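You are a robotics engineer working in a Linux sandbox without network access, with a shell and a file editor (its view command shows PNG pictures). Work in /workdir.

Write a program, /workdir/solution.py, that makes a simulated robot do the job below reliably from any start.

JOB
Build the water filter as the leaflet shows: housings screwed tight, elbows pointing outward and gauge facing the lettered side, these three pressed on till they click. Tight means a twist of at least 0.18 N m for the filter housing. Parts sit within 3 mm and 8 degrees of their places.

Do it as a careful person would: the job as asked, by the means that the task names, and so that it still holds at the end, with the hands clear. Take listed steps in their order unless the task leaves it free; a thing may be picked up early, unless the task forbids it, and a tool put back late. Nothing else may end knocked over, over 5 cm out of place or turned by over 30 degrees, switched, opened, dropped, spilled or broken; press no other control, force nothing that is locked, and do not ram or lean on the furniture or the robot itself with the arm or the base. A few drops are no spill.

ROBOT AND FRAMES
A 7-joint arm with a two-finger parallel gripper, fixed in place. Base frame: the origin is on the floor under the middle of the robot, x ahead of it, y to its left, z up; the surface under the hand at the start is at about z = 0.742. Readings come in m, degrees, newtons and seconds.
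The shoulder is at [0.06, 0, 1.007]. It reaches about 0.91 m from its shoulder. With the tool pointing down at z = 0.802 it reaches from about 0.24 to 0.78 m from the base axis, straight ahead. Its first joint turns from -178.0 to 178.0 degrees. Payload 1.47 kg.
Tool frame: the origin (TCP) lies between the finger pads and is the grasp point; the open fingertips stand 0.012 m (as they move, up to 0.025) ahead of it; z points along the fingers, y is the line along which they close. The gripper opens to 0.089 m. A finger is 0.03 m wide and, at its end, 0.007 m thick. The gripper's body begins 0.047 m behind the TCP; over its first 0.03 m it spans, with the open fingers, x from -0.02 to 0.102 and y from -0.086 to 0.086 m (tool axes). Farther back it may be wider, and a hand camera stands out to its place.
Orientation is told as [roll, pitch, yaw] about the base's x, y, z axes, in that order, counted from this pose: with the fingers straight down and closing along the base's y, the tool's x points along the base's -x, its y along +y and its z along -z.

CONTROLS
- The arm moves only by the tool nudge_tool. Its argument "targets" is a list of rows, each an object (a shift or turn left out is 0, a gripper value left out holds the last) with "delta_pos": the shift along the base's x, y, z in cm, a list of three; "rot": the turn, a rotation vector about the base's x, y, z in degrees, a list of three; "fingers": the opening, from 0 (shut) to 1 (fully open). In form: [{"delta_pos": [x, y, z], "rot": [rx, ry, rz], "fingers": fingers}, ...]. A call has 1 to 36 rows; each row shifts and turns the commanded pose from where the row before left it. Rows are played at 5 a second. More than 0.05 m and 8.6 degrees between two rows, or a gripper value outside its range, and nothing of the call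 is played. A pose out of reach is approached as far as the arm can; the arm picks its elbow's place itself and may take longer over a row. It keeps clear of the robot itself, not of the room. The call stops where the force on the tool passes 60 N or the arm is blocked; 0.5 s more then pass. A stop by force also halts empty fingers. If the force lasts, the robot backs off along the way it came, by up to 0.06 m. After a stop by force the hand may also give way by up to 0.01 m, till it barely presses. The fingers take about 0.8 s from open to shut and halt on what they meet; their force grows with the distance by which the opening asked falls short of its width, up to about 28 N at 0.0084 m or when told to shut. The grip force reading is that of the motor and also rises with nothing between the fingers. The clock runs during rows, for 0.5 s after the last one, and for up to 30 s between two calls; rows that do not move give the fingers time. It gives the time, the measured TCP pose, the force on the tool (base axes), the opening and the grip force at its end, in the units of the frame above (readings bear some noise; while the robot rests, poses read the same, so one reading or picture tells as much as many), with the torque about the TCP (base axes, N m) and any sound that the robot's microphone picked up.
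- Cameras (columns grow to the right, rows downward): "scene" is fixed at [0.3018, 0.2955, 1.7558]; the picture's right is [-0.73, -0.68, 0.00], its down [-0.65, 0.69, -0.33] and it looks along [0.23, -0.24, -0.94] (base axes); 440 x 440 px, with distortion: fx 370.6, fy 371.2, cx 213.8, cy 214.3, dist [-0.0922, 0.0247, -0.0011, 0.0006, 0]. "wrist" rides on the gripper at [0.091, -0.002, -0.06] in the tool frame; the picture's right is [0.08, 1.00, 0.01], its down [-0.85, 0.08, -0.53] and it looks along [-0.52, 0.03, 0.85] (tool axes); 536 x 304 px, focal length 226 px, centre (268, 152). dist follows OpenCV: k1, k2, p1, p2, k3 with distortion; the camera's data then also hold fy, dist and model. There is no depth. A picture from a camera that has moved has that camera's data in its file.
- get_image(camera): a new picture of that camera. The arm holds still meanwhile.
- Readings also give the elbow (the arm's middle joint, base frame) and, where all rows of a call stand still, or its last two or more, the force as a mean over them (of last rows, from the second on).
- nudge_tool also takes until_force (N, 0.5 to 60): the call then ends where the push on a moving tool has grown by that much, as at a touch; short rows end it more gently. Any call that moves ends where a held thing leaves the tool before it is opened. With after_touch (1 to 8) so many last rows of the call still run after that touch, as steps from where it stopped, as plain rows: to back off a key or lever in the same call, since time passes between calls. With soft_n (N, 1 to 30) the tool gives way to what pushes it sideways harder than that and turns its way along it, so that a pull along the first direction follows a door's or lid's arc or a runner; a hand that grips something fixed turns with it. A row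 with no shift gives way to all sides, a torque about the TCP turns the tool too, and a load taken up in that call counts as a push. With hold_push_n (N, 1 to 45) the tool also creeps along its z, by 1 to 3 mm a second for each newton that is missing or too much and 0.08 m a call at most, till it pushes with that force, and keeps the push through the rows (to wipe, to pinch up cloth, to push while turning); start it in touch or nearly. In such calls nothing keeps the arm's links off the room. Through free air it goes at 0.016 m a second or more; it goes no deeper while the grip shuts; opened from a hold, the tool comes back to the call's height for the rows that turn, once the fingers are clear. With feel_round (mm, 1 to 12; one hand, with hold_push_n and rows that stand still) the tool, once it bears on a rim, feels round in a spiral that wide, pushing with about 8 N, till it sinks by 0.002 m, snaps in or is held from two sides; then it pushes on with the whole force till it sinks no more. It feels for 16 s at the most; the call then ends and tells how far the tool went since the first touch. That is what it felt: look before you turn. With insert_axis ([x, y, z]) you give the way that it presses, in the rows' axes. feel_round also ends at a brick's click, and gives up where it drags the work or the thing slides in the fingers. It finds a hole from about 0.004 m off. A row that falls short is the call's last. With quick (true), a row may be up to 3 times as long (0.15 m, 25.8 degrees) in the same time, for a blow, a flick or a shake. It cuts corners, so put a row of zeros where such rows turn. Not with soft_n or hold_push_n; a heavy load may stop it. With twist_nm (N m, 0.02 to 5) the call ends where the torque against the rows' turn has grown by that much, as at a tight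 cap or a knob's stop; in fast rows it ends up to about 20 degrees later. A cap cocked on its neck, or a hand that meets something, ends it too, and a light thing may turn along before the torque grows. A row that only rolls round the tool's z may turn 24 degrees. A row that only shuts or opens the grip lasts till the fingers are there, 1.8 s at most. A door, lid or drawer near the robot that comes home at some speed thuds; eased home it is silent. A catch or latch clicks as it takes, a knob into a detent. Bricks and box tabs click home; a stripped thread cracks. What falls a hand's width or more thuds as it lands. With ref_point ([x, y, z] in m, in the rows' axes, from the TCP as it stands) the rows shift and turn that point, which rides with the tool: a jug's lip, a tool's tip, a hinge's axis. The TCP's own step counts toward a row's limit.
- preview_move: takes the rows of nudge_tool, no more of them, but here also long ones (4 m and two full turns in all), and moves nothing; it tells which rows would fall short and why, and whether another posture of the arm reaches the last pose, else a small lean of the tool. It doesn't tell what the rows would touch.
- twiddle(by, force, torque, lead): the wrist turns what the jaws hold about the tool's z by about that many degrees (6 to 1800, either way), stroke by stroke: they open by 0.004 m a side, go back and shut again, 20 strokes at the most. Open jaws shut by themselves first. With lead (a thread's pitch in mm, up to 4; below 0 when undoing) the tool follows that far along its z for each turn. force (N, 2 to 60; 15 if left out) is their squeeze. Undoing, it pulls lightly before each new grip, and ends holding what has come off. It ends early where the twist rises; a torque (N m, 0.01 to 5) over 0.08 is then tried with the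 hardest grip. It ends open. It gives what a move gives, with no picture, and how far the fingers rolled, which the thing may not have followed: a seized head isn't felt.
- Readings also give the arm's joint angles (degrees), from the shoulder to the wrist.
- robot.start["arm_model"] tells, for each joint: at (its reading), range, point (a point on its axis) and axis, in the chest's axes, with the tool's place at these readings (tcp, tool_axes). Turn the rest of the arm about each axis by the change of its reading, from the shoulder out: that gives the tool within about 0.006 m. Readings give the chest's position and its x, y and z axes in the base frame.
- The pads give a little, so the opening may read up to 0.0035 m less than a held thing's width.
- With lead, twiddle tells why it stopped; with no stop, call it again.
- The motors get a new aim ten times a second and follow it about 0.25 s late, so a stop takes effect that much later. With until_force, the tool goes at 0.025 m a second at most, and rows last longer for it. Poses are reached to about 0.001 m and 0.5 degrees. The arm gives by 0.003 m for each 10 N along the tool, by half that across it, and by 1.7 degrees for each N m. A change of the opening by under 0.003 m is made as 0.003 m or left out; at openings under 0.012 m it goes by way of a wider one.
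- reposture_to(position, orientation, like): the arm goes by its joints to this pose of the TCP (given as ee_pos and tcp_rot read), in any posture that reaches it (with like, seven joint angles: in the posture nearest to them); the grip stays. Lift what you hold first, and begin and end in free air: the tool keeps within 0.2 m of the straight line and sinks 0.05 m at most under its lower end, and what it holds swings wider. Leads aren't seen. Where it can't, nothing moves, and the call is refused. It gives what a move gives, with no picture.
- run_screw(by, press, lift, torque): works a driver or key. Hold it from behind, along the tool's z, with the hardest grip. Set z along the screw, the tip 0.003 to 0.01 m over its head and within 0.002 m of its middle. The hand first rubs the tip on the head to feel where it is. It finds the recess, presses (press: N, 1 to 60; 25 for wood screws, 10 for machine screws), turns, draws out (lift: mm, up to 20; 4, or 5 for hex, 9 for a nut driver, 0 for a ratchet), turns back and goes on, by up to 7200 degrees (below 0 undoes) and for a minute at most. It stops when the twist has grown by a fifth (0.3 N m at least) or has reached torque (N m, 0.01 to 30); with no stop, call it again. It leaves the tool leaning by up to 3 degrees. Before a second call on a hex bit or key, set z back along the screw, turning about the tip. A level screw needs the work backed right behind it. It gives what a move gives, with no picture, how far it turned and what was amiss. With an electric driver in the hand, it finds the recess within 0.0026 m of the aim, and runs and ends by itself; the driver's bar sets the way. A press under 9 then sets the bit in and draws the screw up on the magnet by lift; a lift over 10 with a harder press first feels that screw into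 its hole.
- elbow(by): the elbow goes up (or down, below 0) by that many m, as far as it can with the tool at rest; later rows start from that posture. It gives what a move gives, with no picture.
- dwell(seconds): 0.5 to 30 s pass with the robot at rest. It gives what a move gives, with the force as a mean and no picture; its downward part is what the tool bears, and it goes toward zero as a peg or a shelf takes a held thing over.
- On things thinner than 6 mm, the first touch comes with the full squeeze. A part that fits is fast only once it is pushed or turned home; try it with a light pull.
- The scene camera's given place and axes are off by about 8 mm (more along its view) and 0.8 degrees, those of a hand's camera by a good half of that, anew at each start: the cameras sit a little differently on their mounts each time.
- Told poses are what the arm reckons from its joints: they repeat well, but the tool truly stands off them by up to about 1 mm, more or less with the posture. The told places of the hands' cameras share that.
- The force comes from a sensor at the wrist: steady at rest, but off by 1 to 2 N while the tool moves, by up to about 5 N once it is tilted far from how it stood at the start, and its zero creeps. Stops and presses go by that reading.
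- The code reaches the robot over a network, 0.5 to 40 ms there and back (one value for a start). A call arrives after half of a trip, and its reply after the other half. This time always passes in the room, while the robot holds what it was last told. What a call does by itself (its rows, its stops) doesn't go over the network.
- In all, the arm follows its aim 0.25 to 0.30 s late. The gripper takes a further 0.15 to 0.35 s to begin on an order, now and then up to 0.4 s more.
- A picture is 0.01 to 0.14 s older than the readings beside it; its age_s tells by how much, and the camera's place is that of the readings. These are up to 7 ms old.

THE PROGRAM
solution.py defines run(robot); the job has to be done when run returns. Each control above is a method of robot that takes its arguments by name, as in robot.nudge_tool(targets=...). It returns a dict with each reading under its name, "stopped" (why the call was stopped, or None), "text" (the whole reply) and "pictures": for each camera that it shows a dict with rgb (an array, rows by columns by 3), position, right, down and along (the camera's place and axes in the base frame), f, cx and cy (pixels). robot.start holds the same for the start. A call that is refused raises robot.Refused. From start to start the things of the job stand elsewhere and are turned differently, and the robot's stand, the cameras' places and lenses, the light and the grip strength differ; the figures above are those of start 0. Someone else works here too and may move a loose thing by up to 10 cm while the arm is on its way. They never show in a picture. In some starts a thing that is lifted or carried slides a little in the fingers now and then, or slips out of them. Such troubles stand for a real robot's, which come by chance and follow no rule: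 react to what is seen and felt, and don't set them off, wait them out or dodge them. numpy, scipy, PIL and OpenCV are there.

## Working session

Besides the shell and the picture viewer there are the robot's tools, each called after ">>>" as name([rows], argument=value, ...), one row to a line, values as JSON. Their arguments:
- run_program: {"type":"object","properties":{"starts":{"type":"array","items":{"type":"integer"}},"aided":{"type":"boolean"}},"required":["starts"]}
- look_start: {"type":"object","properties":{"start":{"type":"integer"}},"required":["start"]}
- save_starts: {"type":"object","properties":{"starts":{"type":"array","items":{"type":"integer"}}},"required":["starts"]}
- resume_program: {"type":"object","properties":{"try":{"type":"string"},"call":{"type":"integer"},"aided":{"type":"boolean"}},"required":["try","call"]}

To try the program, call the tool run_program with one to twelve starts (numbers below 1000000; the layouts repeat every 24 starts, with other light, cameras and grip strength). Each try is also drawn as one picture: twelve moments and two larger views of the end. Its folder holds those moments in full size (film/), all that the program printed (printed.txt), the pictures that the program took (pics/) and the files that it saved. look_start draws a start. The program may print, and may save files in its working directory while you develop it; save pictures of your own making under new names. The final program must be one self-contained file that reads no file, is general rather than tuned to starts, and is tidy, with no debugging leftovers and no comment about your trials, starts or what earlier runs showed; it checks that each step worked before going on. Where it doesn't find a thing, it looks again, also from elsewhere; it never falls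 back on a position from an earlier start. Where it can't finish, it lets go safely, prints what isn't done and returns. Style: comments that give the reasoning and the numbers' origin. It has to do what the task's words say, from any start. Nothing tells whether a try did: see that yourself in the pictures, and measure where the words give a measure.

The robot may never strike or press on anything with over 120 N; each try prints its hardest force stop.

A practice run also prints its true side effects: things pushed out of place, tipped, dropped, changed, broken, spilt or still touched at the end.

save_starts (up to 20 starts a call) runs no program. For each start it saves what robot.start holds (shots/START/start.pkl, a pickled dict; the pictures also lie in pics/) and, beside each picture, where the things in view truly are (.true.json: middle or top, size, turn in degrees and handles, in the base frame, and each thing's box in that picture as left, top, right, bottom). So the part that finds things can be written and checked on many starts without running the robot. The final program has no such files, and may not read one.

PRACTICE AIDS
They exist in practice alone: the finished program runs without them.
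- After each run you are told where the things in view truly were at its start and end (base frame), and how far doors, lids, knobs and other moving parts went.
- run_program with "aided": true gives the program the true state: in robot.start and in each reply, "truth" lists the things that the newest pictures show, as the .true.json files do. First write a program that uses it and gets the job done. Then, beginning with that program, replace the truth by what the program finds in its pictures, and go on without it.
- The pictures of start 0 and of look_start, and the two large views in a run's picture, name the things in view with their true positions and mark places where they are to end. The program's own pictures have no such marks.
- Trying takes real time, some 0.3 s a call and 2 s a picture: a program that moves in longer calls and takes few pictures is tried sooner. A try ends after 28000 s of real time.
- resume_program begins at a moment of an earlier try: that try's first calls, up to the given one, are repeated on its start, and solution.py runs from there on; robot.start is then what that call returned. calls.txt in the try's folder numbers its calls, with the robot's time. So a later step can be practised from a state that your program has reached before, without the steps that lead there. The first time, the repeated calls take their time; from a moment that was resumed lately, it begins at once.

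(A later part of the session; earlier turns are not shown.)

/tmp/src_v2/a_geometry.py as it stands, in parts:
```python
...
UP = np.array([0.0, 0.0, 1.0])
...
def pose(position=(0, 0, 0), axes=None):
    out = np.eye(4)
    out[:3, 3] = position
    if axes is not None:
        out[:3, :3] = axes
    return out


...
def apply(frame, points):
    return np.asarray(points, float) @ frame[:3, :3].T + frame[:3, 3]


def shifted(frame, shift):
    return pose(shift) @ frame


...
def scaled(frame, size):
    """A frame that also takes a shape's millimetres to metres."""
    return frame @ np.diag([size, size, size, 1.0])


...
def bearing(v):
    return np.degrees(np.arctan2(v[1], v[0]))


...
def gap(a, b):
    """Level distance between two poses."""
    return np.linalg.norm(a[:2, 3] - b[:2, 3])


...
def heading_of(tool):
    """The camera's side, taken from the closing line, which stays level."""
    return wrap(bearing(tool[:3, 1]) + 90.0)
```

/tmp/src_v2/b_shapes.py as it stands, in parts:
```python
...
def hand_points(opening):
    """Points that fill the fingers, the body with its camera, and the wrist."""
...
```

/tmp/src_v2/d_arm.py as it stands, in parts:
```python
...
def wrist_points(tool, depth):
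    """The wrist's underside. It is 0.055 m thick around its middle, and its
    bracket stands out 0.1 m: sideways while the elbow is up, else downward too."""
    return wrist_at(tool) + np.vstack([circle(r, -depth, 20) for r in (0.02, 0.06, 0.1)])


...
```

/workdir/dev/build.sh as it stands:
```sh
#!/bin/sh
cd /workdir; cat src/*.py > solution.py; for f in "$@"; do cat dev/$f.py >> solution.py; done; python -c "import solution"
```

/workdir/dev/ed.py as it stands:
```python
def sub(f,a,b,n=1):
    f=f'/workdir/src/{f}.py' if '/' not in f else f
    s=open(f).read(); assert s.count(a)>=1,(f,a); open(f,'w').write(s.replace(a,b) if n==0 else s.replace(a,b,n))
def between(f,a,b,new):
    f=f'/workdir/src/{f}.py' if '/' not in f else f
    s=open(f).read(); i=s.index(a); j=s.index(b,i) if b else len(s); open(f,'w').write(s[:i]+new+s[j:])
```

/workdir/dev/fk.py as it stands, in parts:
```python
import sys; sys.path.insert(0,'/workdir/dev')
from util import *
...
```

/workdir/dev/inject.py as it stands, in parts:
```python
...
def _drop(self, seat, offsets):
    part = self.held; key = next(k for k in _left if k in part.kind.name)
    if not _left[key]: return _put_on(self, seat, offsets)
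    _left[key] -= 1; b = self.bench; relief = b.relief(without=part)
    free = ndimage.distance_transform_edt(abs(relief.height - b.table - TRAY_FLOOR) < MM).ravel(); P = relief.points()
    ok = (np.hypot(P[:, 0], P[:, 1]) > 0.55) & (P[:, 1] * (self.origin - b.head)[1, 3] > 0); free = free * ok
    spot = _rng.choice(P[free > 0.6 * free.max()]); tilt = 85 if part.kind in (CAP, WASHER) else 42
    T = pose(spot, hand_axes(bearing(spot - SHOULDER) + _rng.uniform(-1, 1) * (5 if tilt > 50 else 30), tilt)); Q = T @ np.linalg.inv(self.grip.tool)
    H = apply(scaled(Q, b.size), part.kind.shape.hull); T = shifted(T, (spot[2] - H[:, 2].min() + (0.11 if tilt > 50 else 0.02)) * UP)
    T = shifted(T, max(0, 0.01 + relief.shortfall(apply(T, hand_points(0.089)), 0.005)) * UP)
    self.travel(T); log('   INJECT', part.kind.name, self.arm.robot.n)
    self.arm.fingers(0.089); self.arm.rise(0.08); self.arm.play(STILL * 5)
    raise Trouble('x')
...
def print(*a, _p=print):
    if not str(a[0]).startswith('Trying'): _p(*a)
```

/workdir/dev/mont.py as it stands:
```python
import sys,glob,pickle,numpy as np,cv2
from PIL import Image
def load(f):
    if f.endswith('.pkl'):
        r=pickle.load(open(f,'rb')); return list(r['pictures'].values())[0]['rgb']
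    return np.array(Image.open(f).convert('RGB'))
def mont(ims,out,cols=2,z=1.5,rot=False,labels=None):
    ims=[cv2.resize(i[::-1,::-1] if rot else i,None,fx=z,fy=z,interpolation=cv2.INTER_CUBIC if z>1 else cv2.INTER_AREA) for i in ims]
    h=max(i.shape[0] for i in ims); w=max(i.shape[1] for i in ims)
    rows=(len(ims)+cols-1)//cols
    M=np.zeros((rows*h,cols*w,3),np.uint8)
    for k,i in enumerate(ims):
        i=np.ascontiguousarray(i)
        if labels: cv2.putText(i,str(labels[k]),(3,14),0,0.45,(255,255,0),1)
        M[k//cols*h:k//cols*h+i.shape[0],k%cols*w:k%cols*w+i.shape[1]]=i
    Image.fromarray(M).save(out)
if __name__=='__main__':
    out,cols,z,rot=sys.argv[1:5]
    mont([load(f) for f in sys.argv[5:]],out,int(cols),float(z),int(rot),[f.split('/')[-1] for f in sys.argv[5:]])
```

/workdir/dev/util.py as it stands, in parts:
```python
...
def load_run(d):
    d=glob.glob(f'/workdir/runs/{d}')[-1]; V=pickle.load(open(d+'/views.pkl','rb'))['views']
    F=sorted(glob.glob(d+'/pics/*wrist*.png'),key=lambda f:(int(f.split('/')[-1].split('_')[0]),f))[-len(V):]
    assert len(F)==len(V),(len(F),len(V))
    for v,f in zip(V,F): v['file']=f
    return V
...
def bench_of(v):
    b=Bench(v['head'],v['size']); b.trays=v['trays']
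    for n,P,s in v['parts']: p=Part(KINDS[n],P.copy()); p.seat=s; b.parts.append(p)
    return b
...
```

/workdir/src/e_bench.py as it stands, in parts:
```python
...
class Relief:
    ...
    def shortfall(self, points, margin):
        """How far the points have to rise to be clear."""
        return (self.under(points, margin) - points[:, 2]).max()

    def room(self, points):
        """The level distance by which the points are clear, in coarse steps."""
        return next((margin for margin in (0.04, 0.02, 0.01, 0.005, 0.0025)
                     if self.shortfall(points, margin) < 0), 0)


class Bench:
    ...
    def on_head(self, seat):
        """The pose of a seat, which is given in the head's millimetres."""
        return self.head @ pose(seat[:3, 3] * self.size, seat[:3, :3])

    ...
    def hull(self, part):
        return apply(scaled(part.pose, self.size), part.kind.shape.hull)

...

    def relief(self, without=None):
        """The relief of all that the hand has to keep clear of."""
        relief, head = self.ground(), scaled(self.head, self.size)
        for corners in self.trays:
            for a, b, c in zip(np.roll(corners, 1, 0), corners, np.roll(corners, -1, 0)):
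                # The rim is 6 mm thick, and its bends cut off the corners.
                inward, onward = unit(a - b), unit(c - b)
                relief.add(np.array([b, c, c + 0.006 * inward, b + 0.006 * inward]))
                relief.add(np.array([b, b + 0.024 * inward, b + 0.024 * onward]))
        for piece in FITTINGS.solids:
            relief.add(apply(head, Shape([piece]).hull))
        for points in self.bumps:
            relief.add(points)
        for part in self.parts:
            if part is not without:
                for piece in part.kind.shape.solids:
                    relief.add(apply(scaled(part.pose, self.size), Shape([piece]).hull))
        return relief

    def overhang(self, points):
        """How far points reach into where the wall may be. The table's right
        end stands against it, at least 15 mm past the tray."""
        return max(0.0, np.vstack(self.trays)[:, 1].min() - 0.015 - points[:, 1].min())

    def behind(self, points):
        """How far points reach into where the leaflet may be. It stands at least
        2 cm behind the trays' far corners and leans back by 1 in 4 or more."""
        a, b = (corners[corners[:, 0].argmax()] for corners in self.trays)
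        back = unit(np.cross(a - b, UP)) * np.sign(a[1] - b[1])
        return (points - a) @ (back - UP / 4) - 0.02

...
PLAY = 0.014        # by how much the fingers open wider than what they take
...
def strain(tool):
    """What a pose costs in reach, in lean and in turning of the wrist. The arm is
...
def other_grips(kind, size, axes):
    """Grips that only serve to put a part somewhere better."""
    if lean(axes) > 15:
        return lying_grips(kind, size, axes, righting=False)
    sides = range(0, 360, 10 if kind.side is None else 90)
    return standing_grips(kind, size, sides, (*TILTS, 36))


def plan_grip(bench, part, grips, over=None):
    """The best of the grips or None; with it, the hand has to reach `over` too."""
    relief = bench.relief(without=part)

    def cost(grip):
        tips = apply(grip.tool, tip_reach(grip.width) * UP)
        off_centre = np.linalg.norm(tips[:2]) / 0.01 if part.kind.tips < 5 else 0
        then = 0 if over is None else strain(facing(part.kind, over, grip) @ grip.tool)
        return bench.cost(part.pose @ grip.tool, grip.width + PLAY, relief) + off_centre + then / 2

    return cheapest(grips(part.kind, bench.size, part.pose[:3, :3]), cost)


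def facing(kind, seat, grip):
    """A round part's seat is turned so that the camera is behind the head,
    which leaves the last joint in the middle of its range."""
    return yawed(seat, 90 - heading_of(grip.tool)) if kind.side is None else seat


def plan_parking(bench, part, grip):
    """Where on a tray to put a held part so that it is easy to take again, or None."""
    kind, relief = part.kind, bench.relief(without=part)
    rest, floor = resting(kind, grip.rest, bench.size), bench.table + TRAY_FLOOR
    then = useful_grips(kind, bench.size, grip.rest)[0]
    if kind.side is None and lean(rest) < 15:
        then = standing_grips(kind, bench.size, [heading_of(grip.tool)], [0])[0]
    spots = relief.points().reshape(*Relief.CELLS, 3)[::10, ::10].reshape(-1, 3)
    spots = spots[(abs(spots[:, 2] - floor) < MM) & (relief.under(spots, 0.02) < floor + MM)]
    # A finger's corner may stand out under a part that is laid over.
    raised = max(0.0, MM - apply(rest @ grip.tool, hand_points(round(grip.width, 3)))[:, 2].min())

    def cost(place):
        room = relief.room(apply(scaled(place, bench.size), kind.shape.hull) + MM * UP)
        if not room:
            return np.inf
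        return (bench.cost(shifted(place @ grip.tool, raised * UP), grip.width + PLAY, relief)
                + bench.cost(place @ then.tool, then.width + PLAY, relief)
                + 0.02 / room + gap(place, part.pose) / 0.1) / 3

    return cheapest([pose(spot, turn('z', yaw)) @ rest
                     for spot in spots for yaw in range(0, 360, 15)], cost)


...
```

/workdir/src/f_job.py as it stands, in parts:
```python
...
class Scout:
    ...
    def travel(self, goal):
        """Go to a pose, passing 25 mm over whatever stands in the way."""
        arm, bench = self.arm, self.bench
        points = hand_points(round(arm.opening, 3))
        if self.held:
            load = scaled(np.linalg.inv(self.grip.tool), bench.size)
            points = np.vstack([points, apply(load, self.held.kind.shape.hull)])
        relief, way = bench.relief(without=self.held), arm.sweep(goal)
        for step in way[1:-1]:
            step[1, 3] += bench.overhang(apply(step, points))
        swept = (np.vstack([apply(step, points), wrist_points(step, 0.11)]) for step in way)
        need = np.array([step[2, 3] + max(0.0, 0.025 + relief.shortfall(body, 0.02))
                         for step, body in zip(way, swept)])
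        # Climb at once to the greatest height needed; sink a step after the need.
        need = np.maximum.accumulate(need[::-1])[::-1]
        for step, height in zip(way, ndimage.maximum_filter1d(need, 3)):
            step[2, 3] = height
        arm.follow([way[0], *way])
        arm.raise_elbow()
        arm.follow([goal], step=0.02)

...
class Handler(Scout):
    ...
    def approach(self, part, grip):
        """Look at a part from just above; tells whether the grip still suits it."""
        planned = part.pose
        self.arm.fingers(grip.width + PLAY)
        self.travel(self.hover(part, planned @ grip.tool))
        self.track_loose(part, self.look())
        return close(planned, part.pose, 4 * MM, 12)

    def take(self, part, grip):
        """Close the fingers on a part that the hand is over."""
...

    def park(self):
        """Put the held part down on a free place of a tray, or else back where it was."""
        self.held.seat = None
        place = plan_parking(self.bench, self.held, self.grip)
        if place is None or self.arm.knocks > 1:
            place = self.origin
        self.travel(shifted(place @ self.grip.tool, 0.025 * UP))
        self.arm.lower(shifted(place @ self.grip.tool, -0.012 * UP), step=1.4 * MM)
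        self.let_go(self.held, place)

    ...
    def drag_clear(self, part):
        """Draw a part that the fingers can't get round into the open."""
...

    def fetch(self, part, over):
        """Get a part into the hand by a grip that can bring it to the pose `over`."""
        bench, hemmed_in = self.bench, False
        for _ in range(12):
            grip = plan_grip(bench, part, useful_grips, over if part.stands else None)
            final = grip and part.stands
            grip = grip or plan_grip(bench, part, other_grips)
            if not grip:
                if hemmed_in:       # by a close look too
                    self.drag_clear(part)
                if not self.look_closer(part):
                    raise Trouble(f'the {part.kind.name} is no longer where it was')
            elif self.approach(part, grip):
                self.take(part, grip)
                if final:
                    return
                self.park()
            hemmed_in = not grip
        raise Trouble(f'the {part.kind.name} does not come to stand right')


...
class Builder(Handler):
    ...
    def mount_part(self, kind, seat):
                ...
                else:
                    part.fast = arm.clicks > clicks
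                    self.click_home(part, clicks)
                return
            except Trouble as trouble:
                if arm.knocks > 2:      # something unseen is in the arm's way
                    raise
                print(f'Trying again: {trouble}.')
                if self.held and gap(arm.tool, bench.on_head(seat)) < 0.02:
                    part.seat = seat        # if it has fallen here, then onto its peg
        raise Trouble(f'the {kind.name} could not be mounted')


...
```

>>> run_program(starts=[7,8], aided=true)

```text
start 7: the program ran to its end; ended at 4839 s after 1818 calls; force stops 0; side effects: none; picture: runs/021_start7/film.png
truly, at the start (base frame, m): filter head middle [0.547, 0.041, 0.777], turned -105.0 degrees; seat washer middle [0.425, 0.456, 0.755], turned 95.0 degrees; end cap middle [0.499, 0.457, 0.757], turned 106.0 degrees; sediment cartridge middle [0.608, 0.443, 0.8], turned -176.0 degrees; seat washer middle [0.439, 0.367, 0.755], turned 134.0 degrees; end cap middle [0.502, 0.386, 0.757], turned -26.0 degrees; carbon cartridge middle [0.579, 0.384, 0.8], turned -113.0 degrees; seat washer middle [0.437, 0.284, 0.755], turned 86.0 degrees; end cap middle [0.511, 0.282, 0.757], turned -17.0 degrees; softener cartridge middle [0.598, 0.281, 0.8], turned 62.0 degrees; inlet elbow middle [0.382, -0.161, 0.768], turned -37.0 degrees; outlet elbow middle [0.338, -0.3, 0.768], turned -3.0 degrees; filter housing middle [0.508, -0.183, 0.822], turned 69.0 degrees; pressure gauge middle [0.4, -0.256, 0.781], turned -66.0 degrees; filter housing middle [0.519, -0.258, 0.822], turned 25.0 degrees; filter housing middle [0.497, -0.354, 0.822], turned 2.0 degrees
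truly, at the end (base frame, m): filter head middle [0.547, 0.041, 0.777], turned -105.0 degrees; seat washer middle [0.589, 0.124, 0.785], turned 80.0 degrees; end cap middle [0.495, 0.456, 0.757], turned 106.0 degrees; sediment cartridge middle [0.604, 0.44, 0.8], turned -176.0 degrees; seat washer middle [0.566, 0.036, 0.785], turned 96.0 degrees; end cap middle [0.497, 0.384, 0.757], turned -27.0 degrees; carbon cartridge middle [0.574, 0.381, 0.8], turned -113.0 degrees; seat washer middle [0.542, -0.052, 0.785], turned -11.0 degrees; end cap middle [0.506, 0.28, 0.757], turned -17.0 degrees; softener cartridge middle [0.605, 0.303, 0.769], turned -77.0 degrees; inlet elbow middle [0.382, -0.161, 0.768], turned -37.0 degrees; outlet elbow middle [0.338, -0.3, 0.768], turned -3.0 degrees; filter housing middle [0.508, -0.183, 0.822], turned 69.0 degrees; pressure gauge middle [0.4, -0.256, 0.781], turned -66.0 degrees; filter housing middle [0.519, -0.258, 0.822], turned 25.0 degrees; filter housing middle [0.497, -0.354, 0.822], turned 2.0 degrees
Not done: the softener cartridge could not be mounted. Still to mount: softener cartridge, carbon cartridge, sediment cartridge, end cap, end cap, end cap, filter housing, filter housing, filter housing, inlet elbow, outlet elbow, pressure gauge.

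start 8: the program ran to its end; ended at 4698 s after 1868 calls; force stops 0; side effects: none; picture: runs/021_start8/film.png
truly, at the start (base frame, m): filter head middle [0.59, 0.019, 0.762], turned -107.0 degrees; seat washer middle [0.442, 0.411, 0.743], turned -110.0 degrees; end cap middle [0.514, 0.45, 0.746], turned -131.0 degrees; sediment cartridge middle [0.591, 0.437, 0.783], turned -90.0 degrees; seat washer middle [0.442, 0.323, 0.743], turned -116.0 degrees; end cap middle [0.495, 0.342, 0.746], turned -135.0 degrees; carbon cartridge middle [0.629, 0.334, 0.783], turned -41.0 degrees; seat washer middle [0.442, 0.241, 0.743], turned -166.0 degrees; end cap middle [0.522, 0.261, 0.746], turned 53.0 degrees; softener cartridge middle [0.608, 0.276, 0.783], turned -146.0 degrees; inlet elbow middle [0.421, -0.208, 0.755], turned -14.0 degrees; outlet elbow middle [0.427, -0.355, 0.755], turned 136.0 degrees; filter housing middle [0.584, -0.202, 0.803], turned 87.0 degrees; pressure gauge middle [0.482, -0.289, 0.767], turned -39.0 degrees; filter housing middle [0.614, -0.273, 0.803], turned -177.0 degrees; filter housing middle [0.589, -0.367, 0.803], turned -76.0 degrees
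truly, at the end (base frame, m): filter head middle [0.59, 0.019, 0.762], turned -107.0 degrees; end cap middle [0.63, 0.092, 0.861], turned 122.0 degrees; sediment cartridge middle [0.63, 0.092, 0.818], turned -146.0 degrees; end cap middle [0.607, 0.015, 0.861], turned 168.0 degrees; carbon cartridge middle [0.607, 0.015, 0.818], turned -78.0 degrees; end cap middle [0.584, -0.064, 0.861], turned 88.0 degrees; softener cartridge middle [0.584, -0.063, 0.818], turned -96.0 degrees; inlet elbow middle [0.421, -0.208, 0.755], turned -14.0 degrees; outlet elbow middle [0.427, -0.355, 0.755], turned 136.0 degrees; filter housing middle [0.628, -0.351, 0.766], turned -136.0 degrees; pressure gauge middle [0.482, -0.289, 0.767], turned -39.0 degrees; filter housing middle [0.614, -0.273, 0.803], turned -177.0 degrees; filter housing middle [0.753, -0.314, 0.767], turned 46.0 degrees; parts tray middle [0.541, -0.291, 0.742], turned -94.0 degrees
Not done: the filter housing could not be mounted. Still to mount: filter housing, filter housing, filter housing, inlet elbow, outlet elbow, pressure gauge.
```

```bash
cd /workdir && dev/rec 021_start7 "" 2 | cut -c1-1300; dev/rec 021_start8 "" 2 | cut -c1-1300
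```

```text
softener cartridge (call 101) 
   loose v32 0.90 0/0.0; grip 8,0; INJ; found sof 0.98/0.46/0.91/0.32 [655,329,769,90]; loose v44 1.00 90/90.1; found sof 0.92/0.33 [655,329,769,90]; loose v47 1.00 90/90.3; drag_clear@159; found sof 0.94/0.25 [660,317,769,90]; loose v50 1.00 89/89.8; drag_clear@175; found sof 0.97/0.28 [660,305,769,90]; loose v53 1.00 89/90.2; drag_clear@191; found sof 0.98/0.26 [660,305,769,90]; loose v56 1.00 89/90.2; drag_clear@207; found sof 0.97/0.27 [660,305,769,90]; loose v59 1.00 89/90.1; drag_clear@223; found sof 0.97 [660,305,769,90]; loose v62 1.00 89/90.4; drag_clear@240; found sof 0.97/0.26 [660,305,769,90]; loose v65 1.00 89/90.4; drag_clear@256; found sof 0.97/0.27 [660,305,769,90]; loose v68 1.00 89/90.2; drag_clear@273; found sof 0.97/0.27 [660,306,769,90]; loose v71 1.00 89/90.2; drag_clear@289; found sof 0.97/0.26 [660,306,769,90]; loose v74 1.00 89/90.4; drag_clear@306; found sof 0.97/0.27 [660,306,769,90]; loose v77 1.00 89/90.2; drag_clear@322; found sof 0.97/0.27 [660,306,769,90]; loose v80 1.00 89/90.3; !!fetch v80@339 0.96 ot come to stand right
  ; found sof 0.97/0.28 [659,306,769,90]; loose v91 1.00 89/90.2; drag_clear@373; found sof 0.97/0.27 [659,306,769,90]; loose v94 1.00 89/90.2; drag_clear@389; found sof 0.97/0.27 [659,307,769,90]; loose v97 1.00 89/90.2; drag_clear@406; found sof 0.97/0.26 [659,307,768,90]; loose v100 1.00 89/90.1; drag_clear@422; found sof 0.97/0.27 [659,307,769,90]; loose v103 1.00 89/90.3; drag_clear@438; found sof 0.97/0.26 [659,307,769,90]; loose v106 1.00 89/90.3; drag_clear@455; found sof 0.97/0.26 [659,307,769,90]; loose v109 1.00 89/90.2; drag_clear@471; found sof 0.97/0.26 [659,307,769,90]; loose v112 1.00 89/90.2; drag_clear@487; found sof 0.97/0.26 [659,307,769,90]; loose v115 1.00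 89/90.1; drag_clear@503; found sof 0.97/0.27 [659,308,769,90]; loose v118 1.00 89/90.2; drag_clear@520; found sof 0.97/0.26 [659,307,769,90]; loose v121 1.00 89/90.1; drag_clear@536; found sof 0.97/0.26 [658,308,769,90]; loose v124 1.00 89/90.3; !!fetch v124@553 0.95 ot come to stand right
softener cartridge (call 102) 
   loose v32 0.88 0/0.0; grip 49,0; INJ; found sof 0.93/0.4/0.85/0.32 [678,279,757,90]; loose v44 1.00 89/89.8; found sof 0.86/0.3 [678,279,757,90]; loose v47 1.00 89/89.9; drag_clear@160; found sof 0.91/0.36 [673,265,758,91]; loose v50 1.00 90/90.9; drag_clear@176; found sof 0.91/0.28 [669,251,757,90]; loose v53 1.00 90/90.3; drag_clear@193; found sof 0.9/0.28 [669,251,758,91]; loose v56 1.00 90/90.7; drag_clear@209; found sof 0.9/0.29 [669,251,757,90]; loose v59 1.00 90/90.1; drag_clear@225; found sof 0.91/0.28 [669,251,757,91]; loose v62 1.00 90/90.6; drag_clear@241; found sof 0.91/0.3 [668,250,757,90]; loose v65 1.00 90/89.8; drag_clear@257; found sof 0.91/0.3 [667,245,757,90]; loose v68 1.00 90/90.3; drag_clear@273; found sof 0.9/0.31 [666,245,757,90]; loose v71 1.00 90/90.4; drag_clear@290; found sof 0.9/0.28 [666,245,757,90]; loose v74 1.00 90/90.4; drag_clear@306; found sof 0.91/0.3 [666,245,758,90]; loose v77 1.00 90/90.4; drag_clear@322; found sof 0.91/0.31 [665,245,757,90]; loose v80 1.00 90/90.3; !!fetch v80@338 0.94 ot come to stand right
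  ; found sof 0.91/0.3 [665,245,757,91]; loose v91 1.00 90/90.5; drag_clear@372; found sof 0.91/0.31 [665,245,758,91]; loose v94 1.00 90/90.5; drag_clear@388; found sof 0.91/0.29 [664,245,757,90]; loose v97 1.00 90/90.2; drag_clear@404; found sof 0.91/0.3 [664,245,757,90]; loose v100 1.00 90/90.4; drag_clear@420; found sof 0.91/0.29 [663,245,757,90]; loose v103 1.00 90/90.2; drag_clear@436; found sof 0.9/0.29 [663,245,757,91]; loose v106 1.00 90/90.6; drag_clear@452; found sof 0.91/0.31 [663,245,758,91]; loose v109 1.00 90/90.6; drag_clear@468; found sof 0.91/0.29 [663,245,757,90]; loose v112 1.00 90/90.5; drag_clear@485; found sof 0.91/0.3 [662,245,758,91]; loose v115 1.00 90/90.5; drag_clear@501; found sof 0.91/0.3 [662,245,758,91]; loose v118 1.00 90/90.5; drag_clear@517; found sof 0.91/0.3 [662,245,757,90]; loose v121 1.00 90/90.4; drag_clear@533; found sof 0.91/0.3 [661,245,757,90]; loose v124 1.00 90/90.3; !!fetch v124@549 0.92 ot come to stand right
end cap (call 1499) 
   loose v325 1.00 0/0.0; grip 90,0; INJ; found end 0.96/0.87/0.96/0.61 [622,329,753,90]; loose v337 1.00 90/89.8; loose v338 0.96 90/91.1; grip 153,1; park@1555; loose v340 1.00 90/90.3; grip 123,-28; park@1568; loose v342 1.00 0/0.0; grip 30,0; put_on@1582; seat v345 1.00 height 0.0 0/0.0
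filter housing (call 1628) 
   loose v354 0.97 0/0.0; grip -60,0; found fil 0.79/0.56 [794,-353,761,83]; loose v366 1.00 97/82.6; found fil 0.72/0.68 [672,-398,768,90]; loose v369 1.00 91/90.4; found fil 0.55 [794,-353,761,83]; loose v372 1.00 97/82.7; drag_clear@1690; !!drag_clear v372@1691 0.89 ake the filter housing
  ; found fil 0.57 [794,-353,761,82]; loose v383 1.00 97/82.3; drag_clear@1723; !!drag_clear v383@1724 0.83 ake the filter housing
```

```bash
cd /workdir && cat > dev/t16.py <<'E'
# why is there no grip? RUN view name
from util import *
V=load_run(sys.argv[1]); v=V[int(sys.argv[2])]; b=bench_of(v)
p=next(p for p in b.parts if not p.stands and sys.argv[3] in p.kind.name); relief=b.relief(without=p)
print(p.pose[:3,3],bearing(p.pose[:3,2]))
for g in other_grips(p.kind,b.size,p.pose[:3,:3]):
    T=p.pose@g.tool; pts=apply(T,hand_points(round(g.width+PLAY,3)))
    print('head %.0f tilt %.0f strain %.1f room %s wrist %s over %.3f behind %.3f'%(heading_of(T),np.degrees(np.arcsin(T[2,0])),strain(T),relief.room(pts),relief.room(wrist_points(T,.06)),b.overhang(pts),b.behind(pts).max()))
E
python dev/t16.py 021_start7 48 softener | awk 'NR==1||NR%2==0'; sed -n '/^> mount_part filter housing (call 1628)/,/overview/p' runs/021_start8/log.txt | cut -c1-330 | tail -12; python - <<'E'
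import sys; sys.path.insert(0,'dev')
from util import *
V=load_run('021_start7'); W=load_run('021_start8')
ims=[np.array(Image.open(v['file']).convert('RGB'))[::-1,::-1] for v in (V[46],V[52],W[46],W[368])]
Image.fromarray(np.vstack([np.hstack(ims[:2]),np.hstack(ims[2:])])).save('tmp/m.png')
E
```

```text
[0.66 0.33 0.77] -176.40844838249149
head -176 tilt 0 strain 1.2 room 0 wrist 0.04 over 0.000 behind -0.076
head -176 tilt 8 strain 1.7 room 0 wrist 0.04 over 0.000 behind -0.060
head -176 tilt -8 strain 1.7 room 0 wrist 0.04 over 0.000 behind -0.079
head -176 tilt 16 strain 4.8 room 0 wrist 0.04 over 0.000 behind -0.039
head -176 tilt -16 strain 2.2 room 0 wrist 0.04 over 0.000 behind -0.080
head -176 tilt 24 strain inf room 0 wrist 0.04 over 0.000 behind 0.005
head -176 tilt -28 strain 3.0 room 0 wrist 0.04 over 0.000 behind -0.082
head 4 tilt -0 strain 0.0 room 0 wrist 0.04 over 0.000 behind -0.001
head 4 tilt 8 strain 0.6 room 0 wrist 0.04 over 0.000 behind -0.015
head 4 tilt -8 strain 0.6 room 0 wrist 0.04 over 0.000 behind 0.011
head 4 tilt 16 strain 1.1 room 0 wrist 0.04 over 0.000 behind -0.030
head 4 tilt -16 strain 3.7 room 0 wrist 0.04 over 0.000 behind 0.023
head 4 tilt 24 strain 1.6 room 0 wrist 0.04 over 0.000 behind -0.046
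head 4 tilt -28 strain inf room 0 wrist 0.04 over 0.000 behind 0.046
   load v355 filter housing 0.93 slid [-0.3  0.2 -0. ]  ERR [ 1.  -1.3  1.2  0. ] tilt 0/0.2
    # 1638 t4228.1 nud 18  [0.5171, -0.3397, 1.0188] [-0.4, 42.0, 151.5] F [0.53, 0.94, -2.31] T [-0.16, -0.04, -0.13] w 0.0356 28.2 q3,7 -50.4 -17.9 
    # 1639 t4230.1 nud 9  [0.5175, -0.34, 0.8821] [0.0, 42.1, 151.7] F [0.55, 0.92, -1.83] T [-0.18, -0.11, -0.12] w 0.0 23.1 q3,7 -45.7 -94.3 ['stopped in row 9: the held thing left the tool; the commanded pose is now the measured one']
   TRUE SLIDE call 1639 nudge_tool [-34.7  54.1  40.6] tilt 98 yaw 52.0
  withdraw filter housing (call 1639)
    # 1640 t4231.4 nud 4  [0.5176, -0.3398, 0.8822] [-0.1, 42.0, 151.7] F [0.55, 0.98, -1.37] T [-0.16, -0.11, -0.1] w 0.0 23.2 q3,7 -45.7 -94.0 
   TRUE SLIDE call 1640 nudge_tool [  22.3 -158.5  -21.4] tilt 0 yaw -177.0
  go_home  (call 1640)
    # 1641 t4234.4 nud 12  [0.5177, -0.34, 0.9998] [-0.1, 42.0, 151.7] F [0.64, 1.06, -1.31] T [-0.16, -0.12, -0.1] w 0.0 22.4 q3,7 -58.9 -23.7 
    # 1642 t4238.3 nud 17  [0.4503, 0.0005, 1.0602] [-0.3, 42.2, -171.9] F [0.41, 1.8, -1.68] T [-0.1, -0.17, -0.12] w 0.0 22.4 q3,7 -15.9 -1.8 
    # 1643 t4240.9 nud 10  [0.45, -0.0, 1.0603] [0.2, 0.1, -179.9] F [0.03, 0.83, -0.68] T [-0.12, 0.0, 0.0] w 0.0 22.9 q3,7 -12.7 3.7 
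  overview  (call 1643)
```

View /workdir/tmp/m.png

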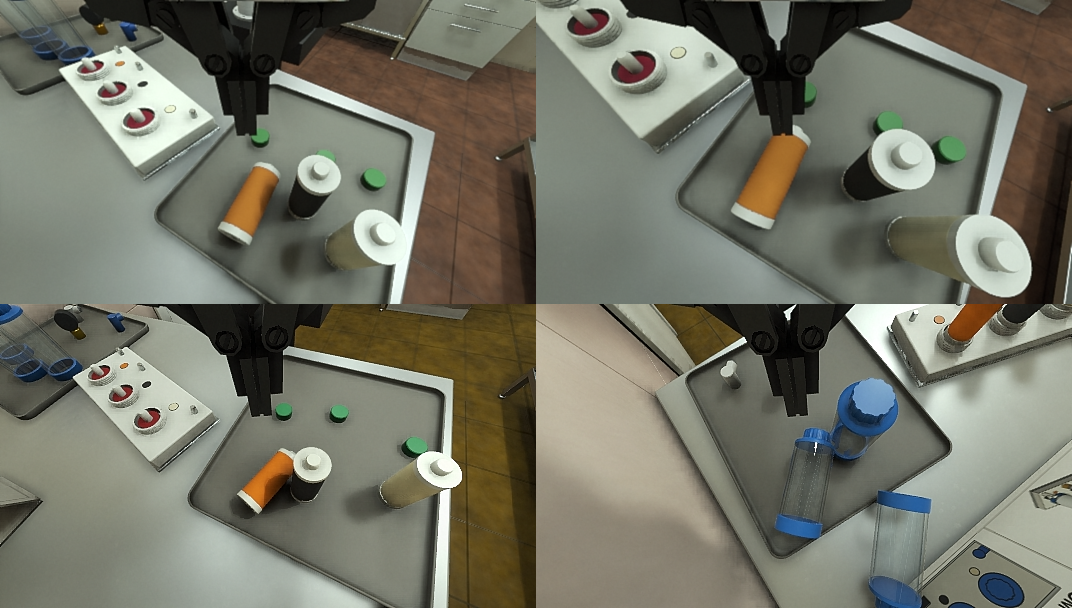

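```bash
cd /workdir && cat > /tmp/e3.py <<'E'
import sys; sys.path.insert(0,'/workdir/dev')
from ed import *
sub('e_bench',"    def relief(self, without=None):","    def relief(self, without=()):")
sub('e_bench',"            if part is not without:","            if part not in without:")
sub('e_bench','''def plan_grip(bench, part, grips, over=None):
    """The best of the grips or None; with it, the hand has to reach `over` too."""
    relief = bench.relief(without=part)
''','''def plan_grip(bench, part, grips, over=None, without=()):
    """The best of the grips or None; with it, the hand has to reach `over` too."""
    relief = bench.relief([part, *without])
''')
sub('e_bench',"relief(without=part)","relief(without=[part])",0)
sub('f_job',"relief(without=self.held)","relief(without=[self.held])")
sub('e_bench','''def facing(kind''','''def in_the_way(bench, part):
    """The loose parts but for which the hand could get at a part."""
    loose = [p for p in bench.parts if p.seat is None and not p.lost and p is not part]
    grip = plan_grip(bench, part, other_grips, without=loose)
    if not grip:
        return []
    hand = apply(part.pose @ grip.tool, hand_points(round(grip.width + PLAY, 3)))
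    return [other for other in loose
            if not bench.relief([p for p in bench.parts if p is not other]).room(hand)]


def facing(kind''')
sub('e_bench','''def plan_parking(bench, part, grip):
    """Where on a tray to put a held part so that it is easy to take again, or None."""''','''def plan_parking(bench, part, grip, away_from=None):
    """Where on a tray to put a held part so that it is easy to take again, or None."""''')
sub('e_bench','''    # A finger's corner may stand out under''','''    if away_from:       # by the hand's half width and a housing's
        spots = spots[np.linalg.norm(spots - bench.hull(away_from).mean(0), axis=1) > 0.15]
    # A finger's corner may stand out under''')
sub('f_job','''    def park(self):''','''    def park(self, away_from=None):''')
sub('f_job','''plan_parking(self.bench, self.held, self.grip)''','''plan_parking(self.bench, self.held, self.grip, away_from)''')
sub('f_job','''    def fetch(self''','''    def make_room(self, part):
        """Set aside what keeps the hand from a part, or else move the part itself."""
        for other in in_the_way(self.bench, part):
            grip = plan_grip(self.bench, other, other_grips)
            if grip:
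                if self.approach(other, grip):
                    self.take(other, grip)
                    self.park(away_from=part)
                return
        self.drag_clear(part)

    def fetch(self''')
sub('f_job','''                    self.drag_clear(part)
                if not''','''                    self.make_room(part)
                if not''')
sub('f_job',"if self.held and gap(arm.tool, bench.on_head(seat)) < 0.02:","if self.held is part and gap(arm.tool, bench.on_head(seat)) < 0.02:")
sub('dev/rec',"(park|drag_clear|","(park|make_room|drag_clear|")
sub('dev/inject.py',"T = shifted(T, max(0, 0.01 + relief.shortfall(apply(T, hand_points(0.089)), 0.005)) * UP)","T = shifted(T, max(0, 0.01 + relief.shortfall(np.vstack([apply(T, hand_points(0.089)), apply(scaled(T @ np.linalg.inv(self.grip.tool), b.size), part.kind.shape.hull)]), 0.005)) * UP)")
E
python /tmp/e3.py && python dev/lint.py; dev/build.sh debug; cat dev/sm
```

```text
#!/usr/bin/env python
# one-line summary of runs: sm RUNPREFIX
import sys,glob,re
for d in sorted(glob.glob(f'/workdir/runs/{sys.argv[1]}*'),key=lambda d:int(re.findall(r'\d+',d)[-1])):
    L=open(d+'/log.txt').read().split('\n'); out=[]
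    for k in ('head','loose','load','seat'):
        S=[(float(m[2]),m[1]) for l in L if (m:=re.match(r'   '+k+r' (v\d+) [a-z ]*([01]\.\d\d)',l))]
        if S: out.append('%s %.2f %s'%(k,*min(S)))
    tries=[]
    for l in L:
        if l.startswith('  put_on'): tries.append(-('housing' in l))
        if l.startswith('  line_up'): tries[-1]+=1
    print(d.split('/')[-1],*out,'| tries',''.join(map(str,tries)),'| parks',sum(l.startswith('  park') for l in L),'press',sum(l.startswith('  press_on') for l in L),'| tight',*[l.split()[-1] for l in L if l.startswith('   tight')],'| heard',''.join(m[1][:2] for l in L if (m:=re.search(r'heard: (\w+)',l))),'|',L[-2][4:].replace('lowest elbow','el').replace('pictures','p'))
    for l in L:
        if '!!' in l or 'TRUE SLIDE' in l or 'INJECT' in l or 'REFUSED' in l: print('    ',re.sub(' +',' ',l)[:120])
```

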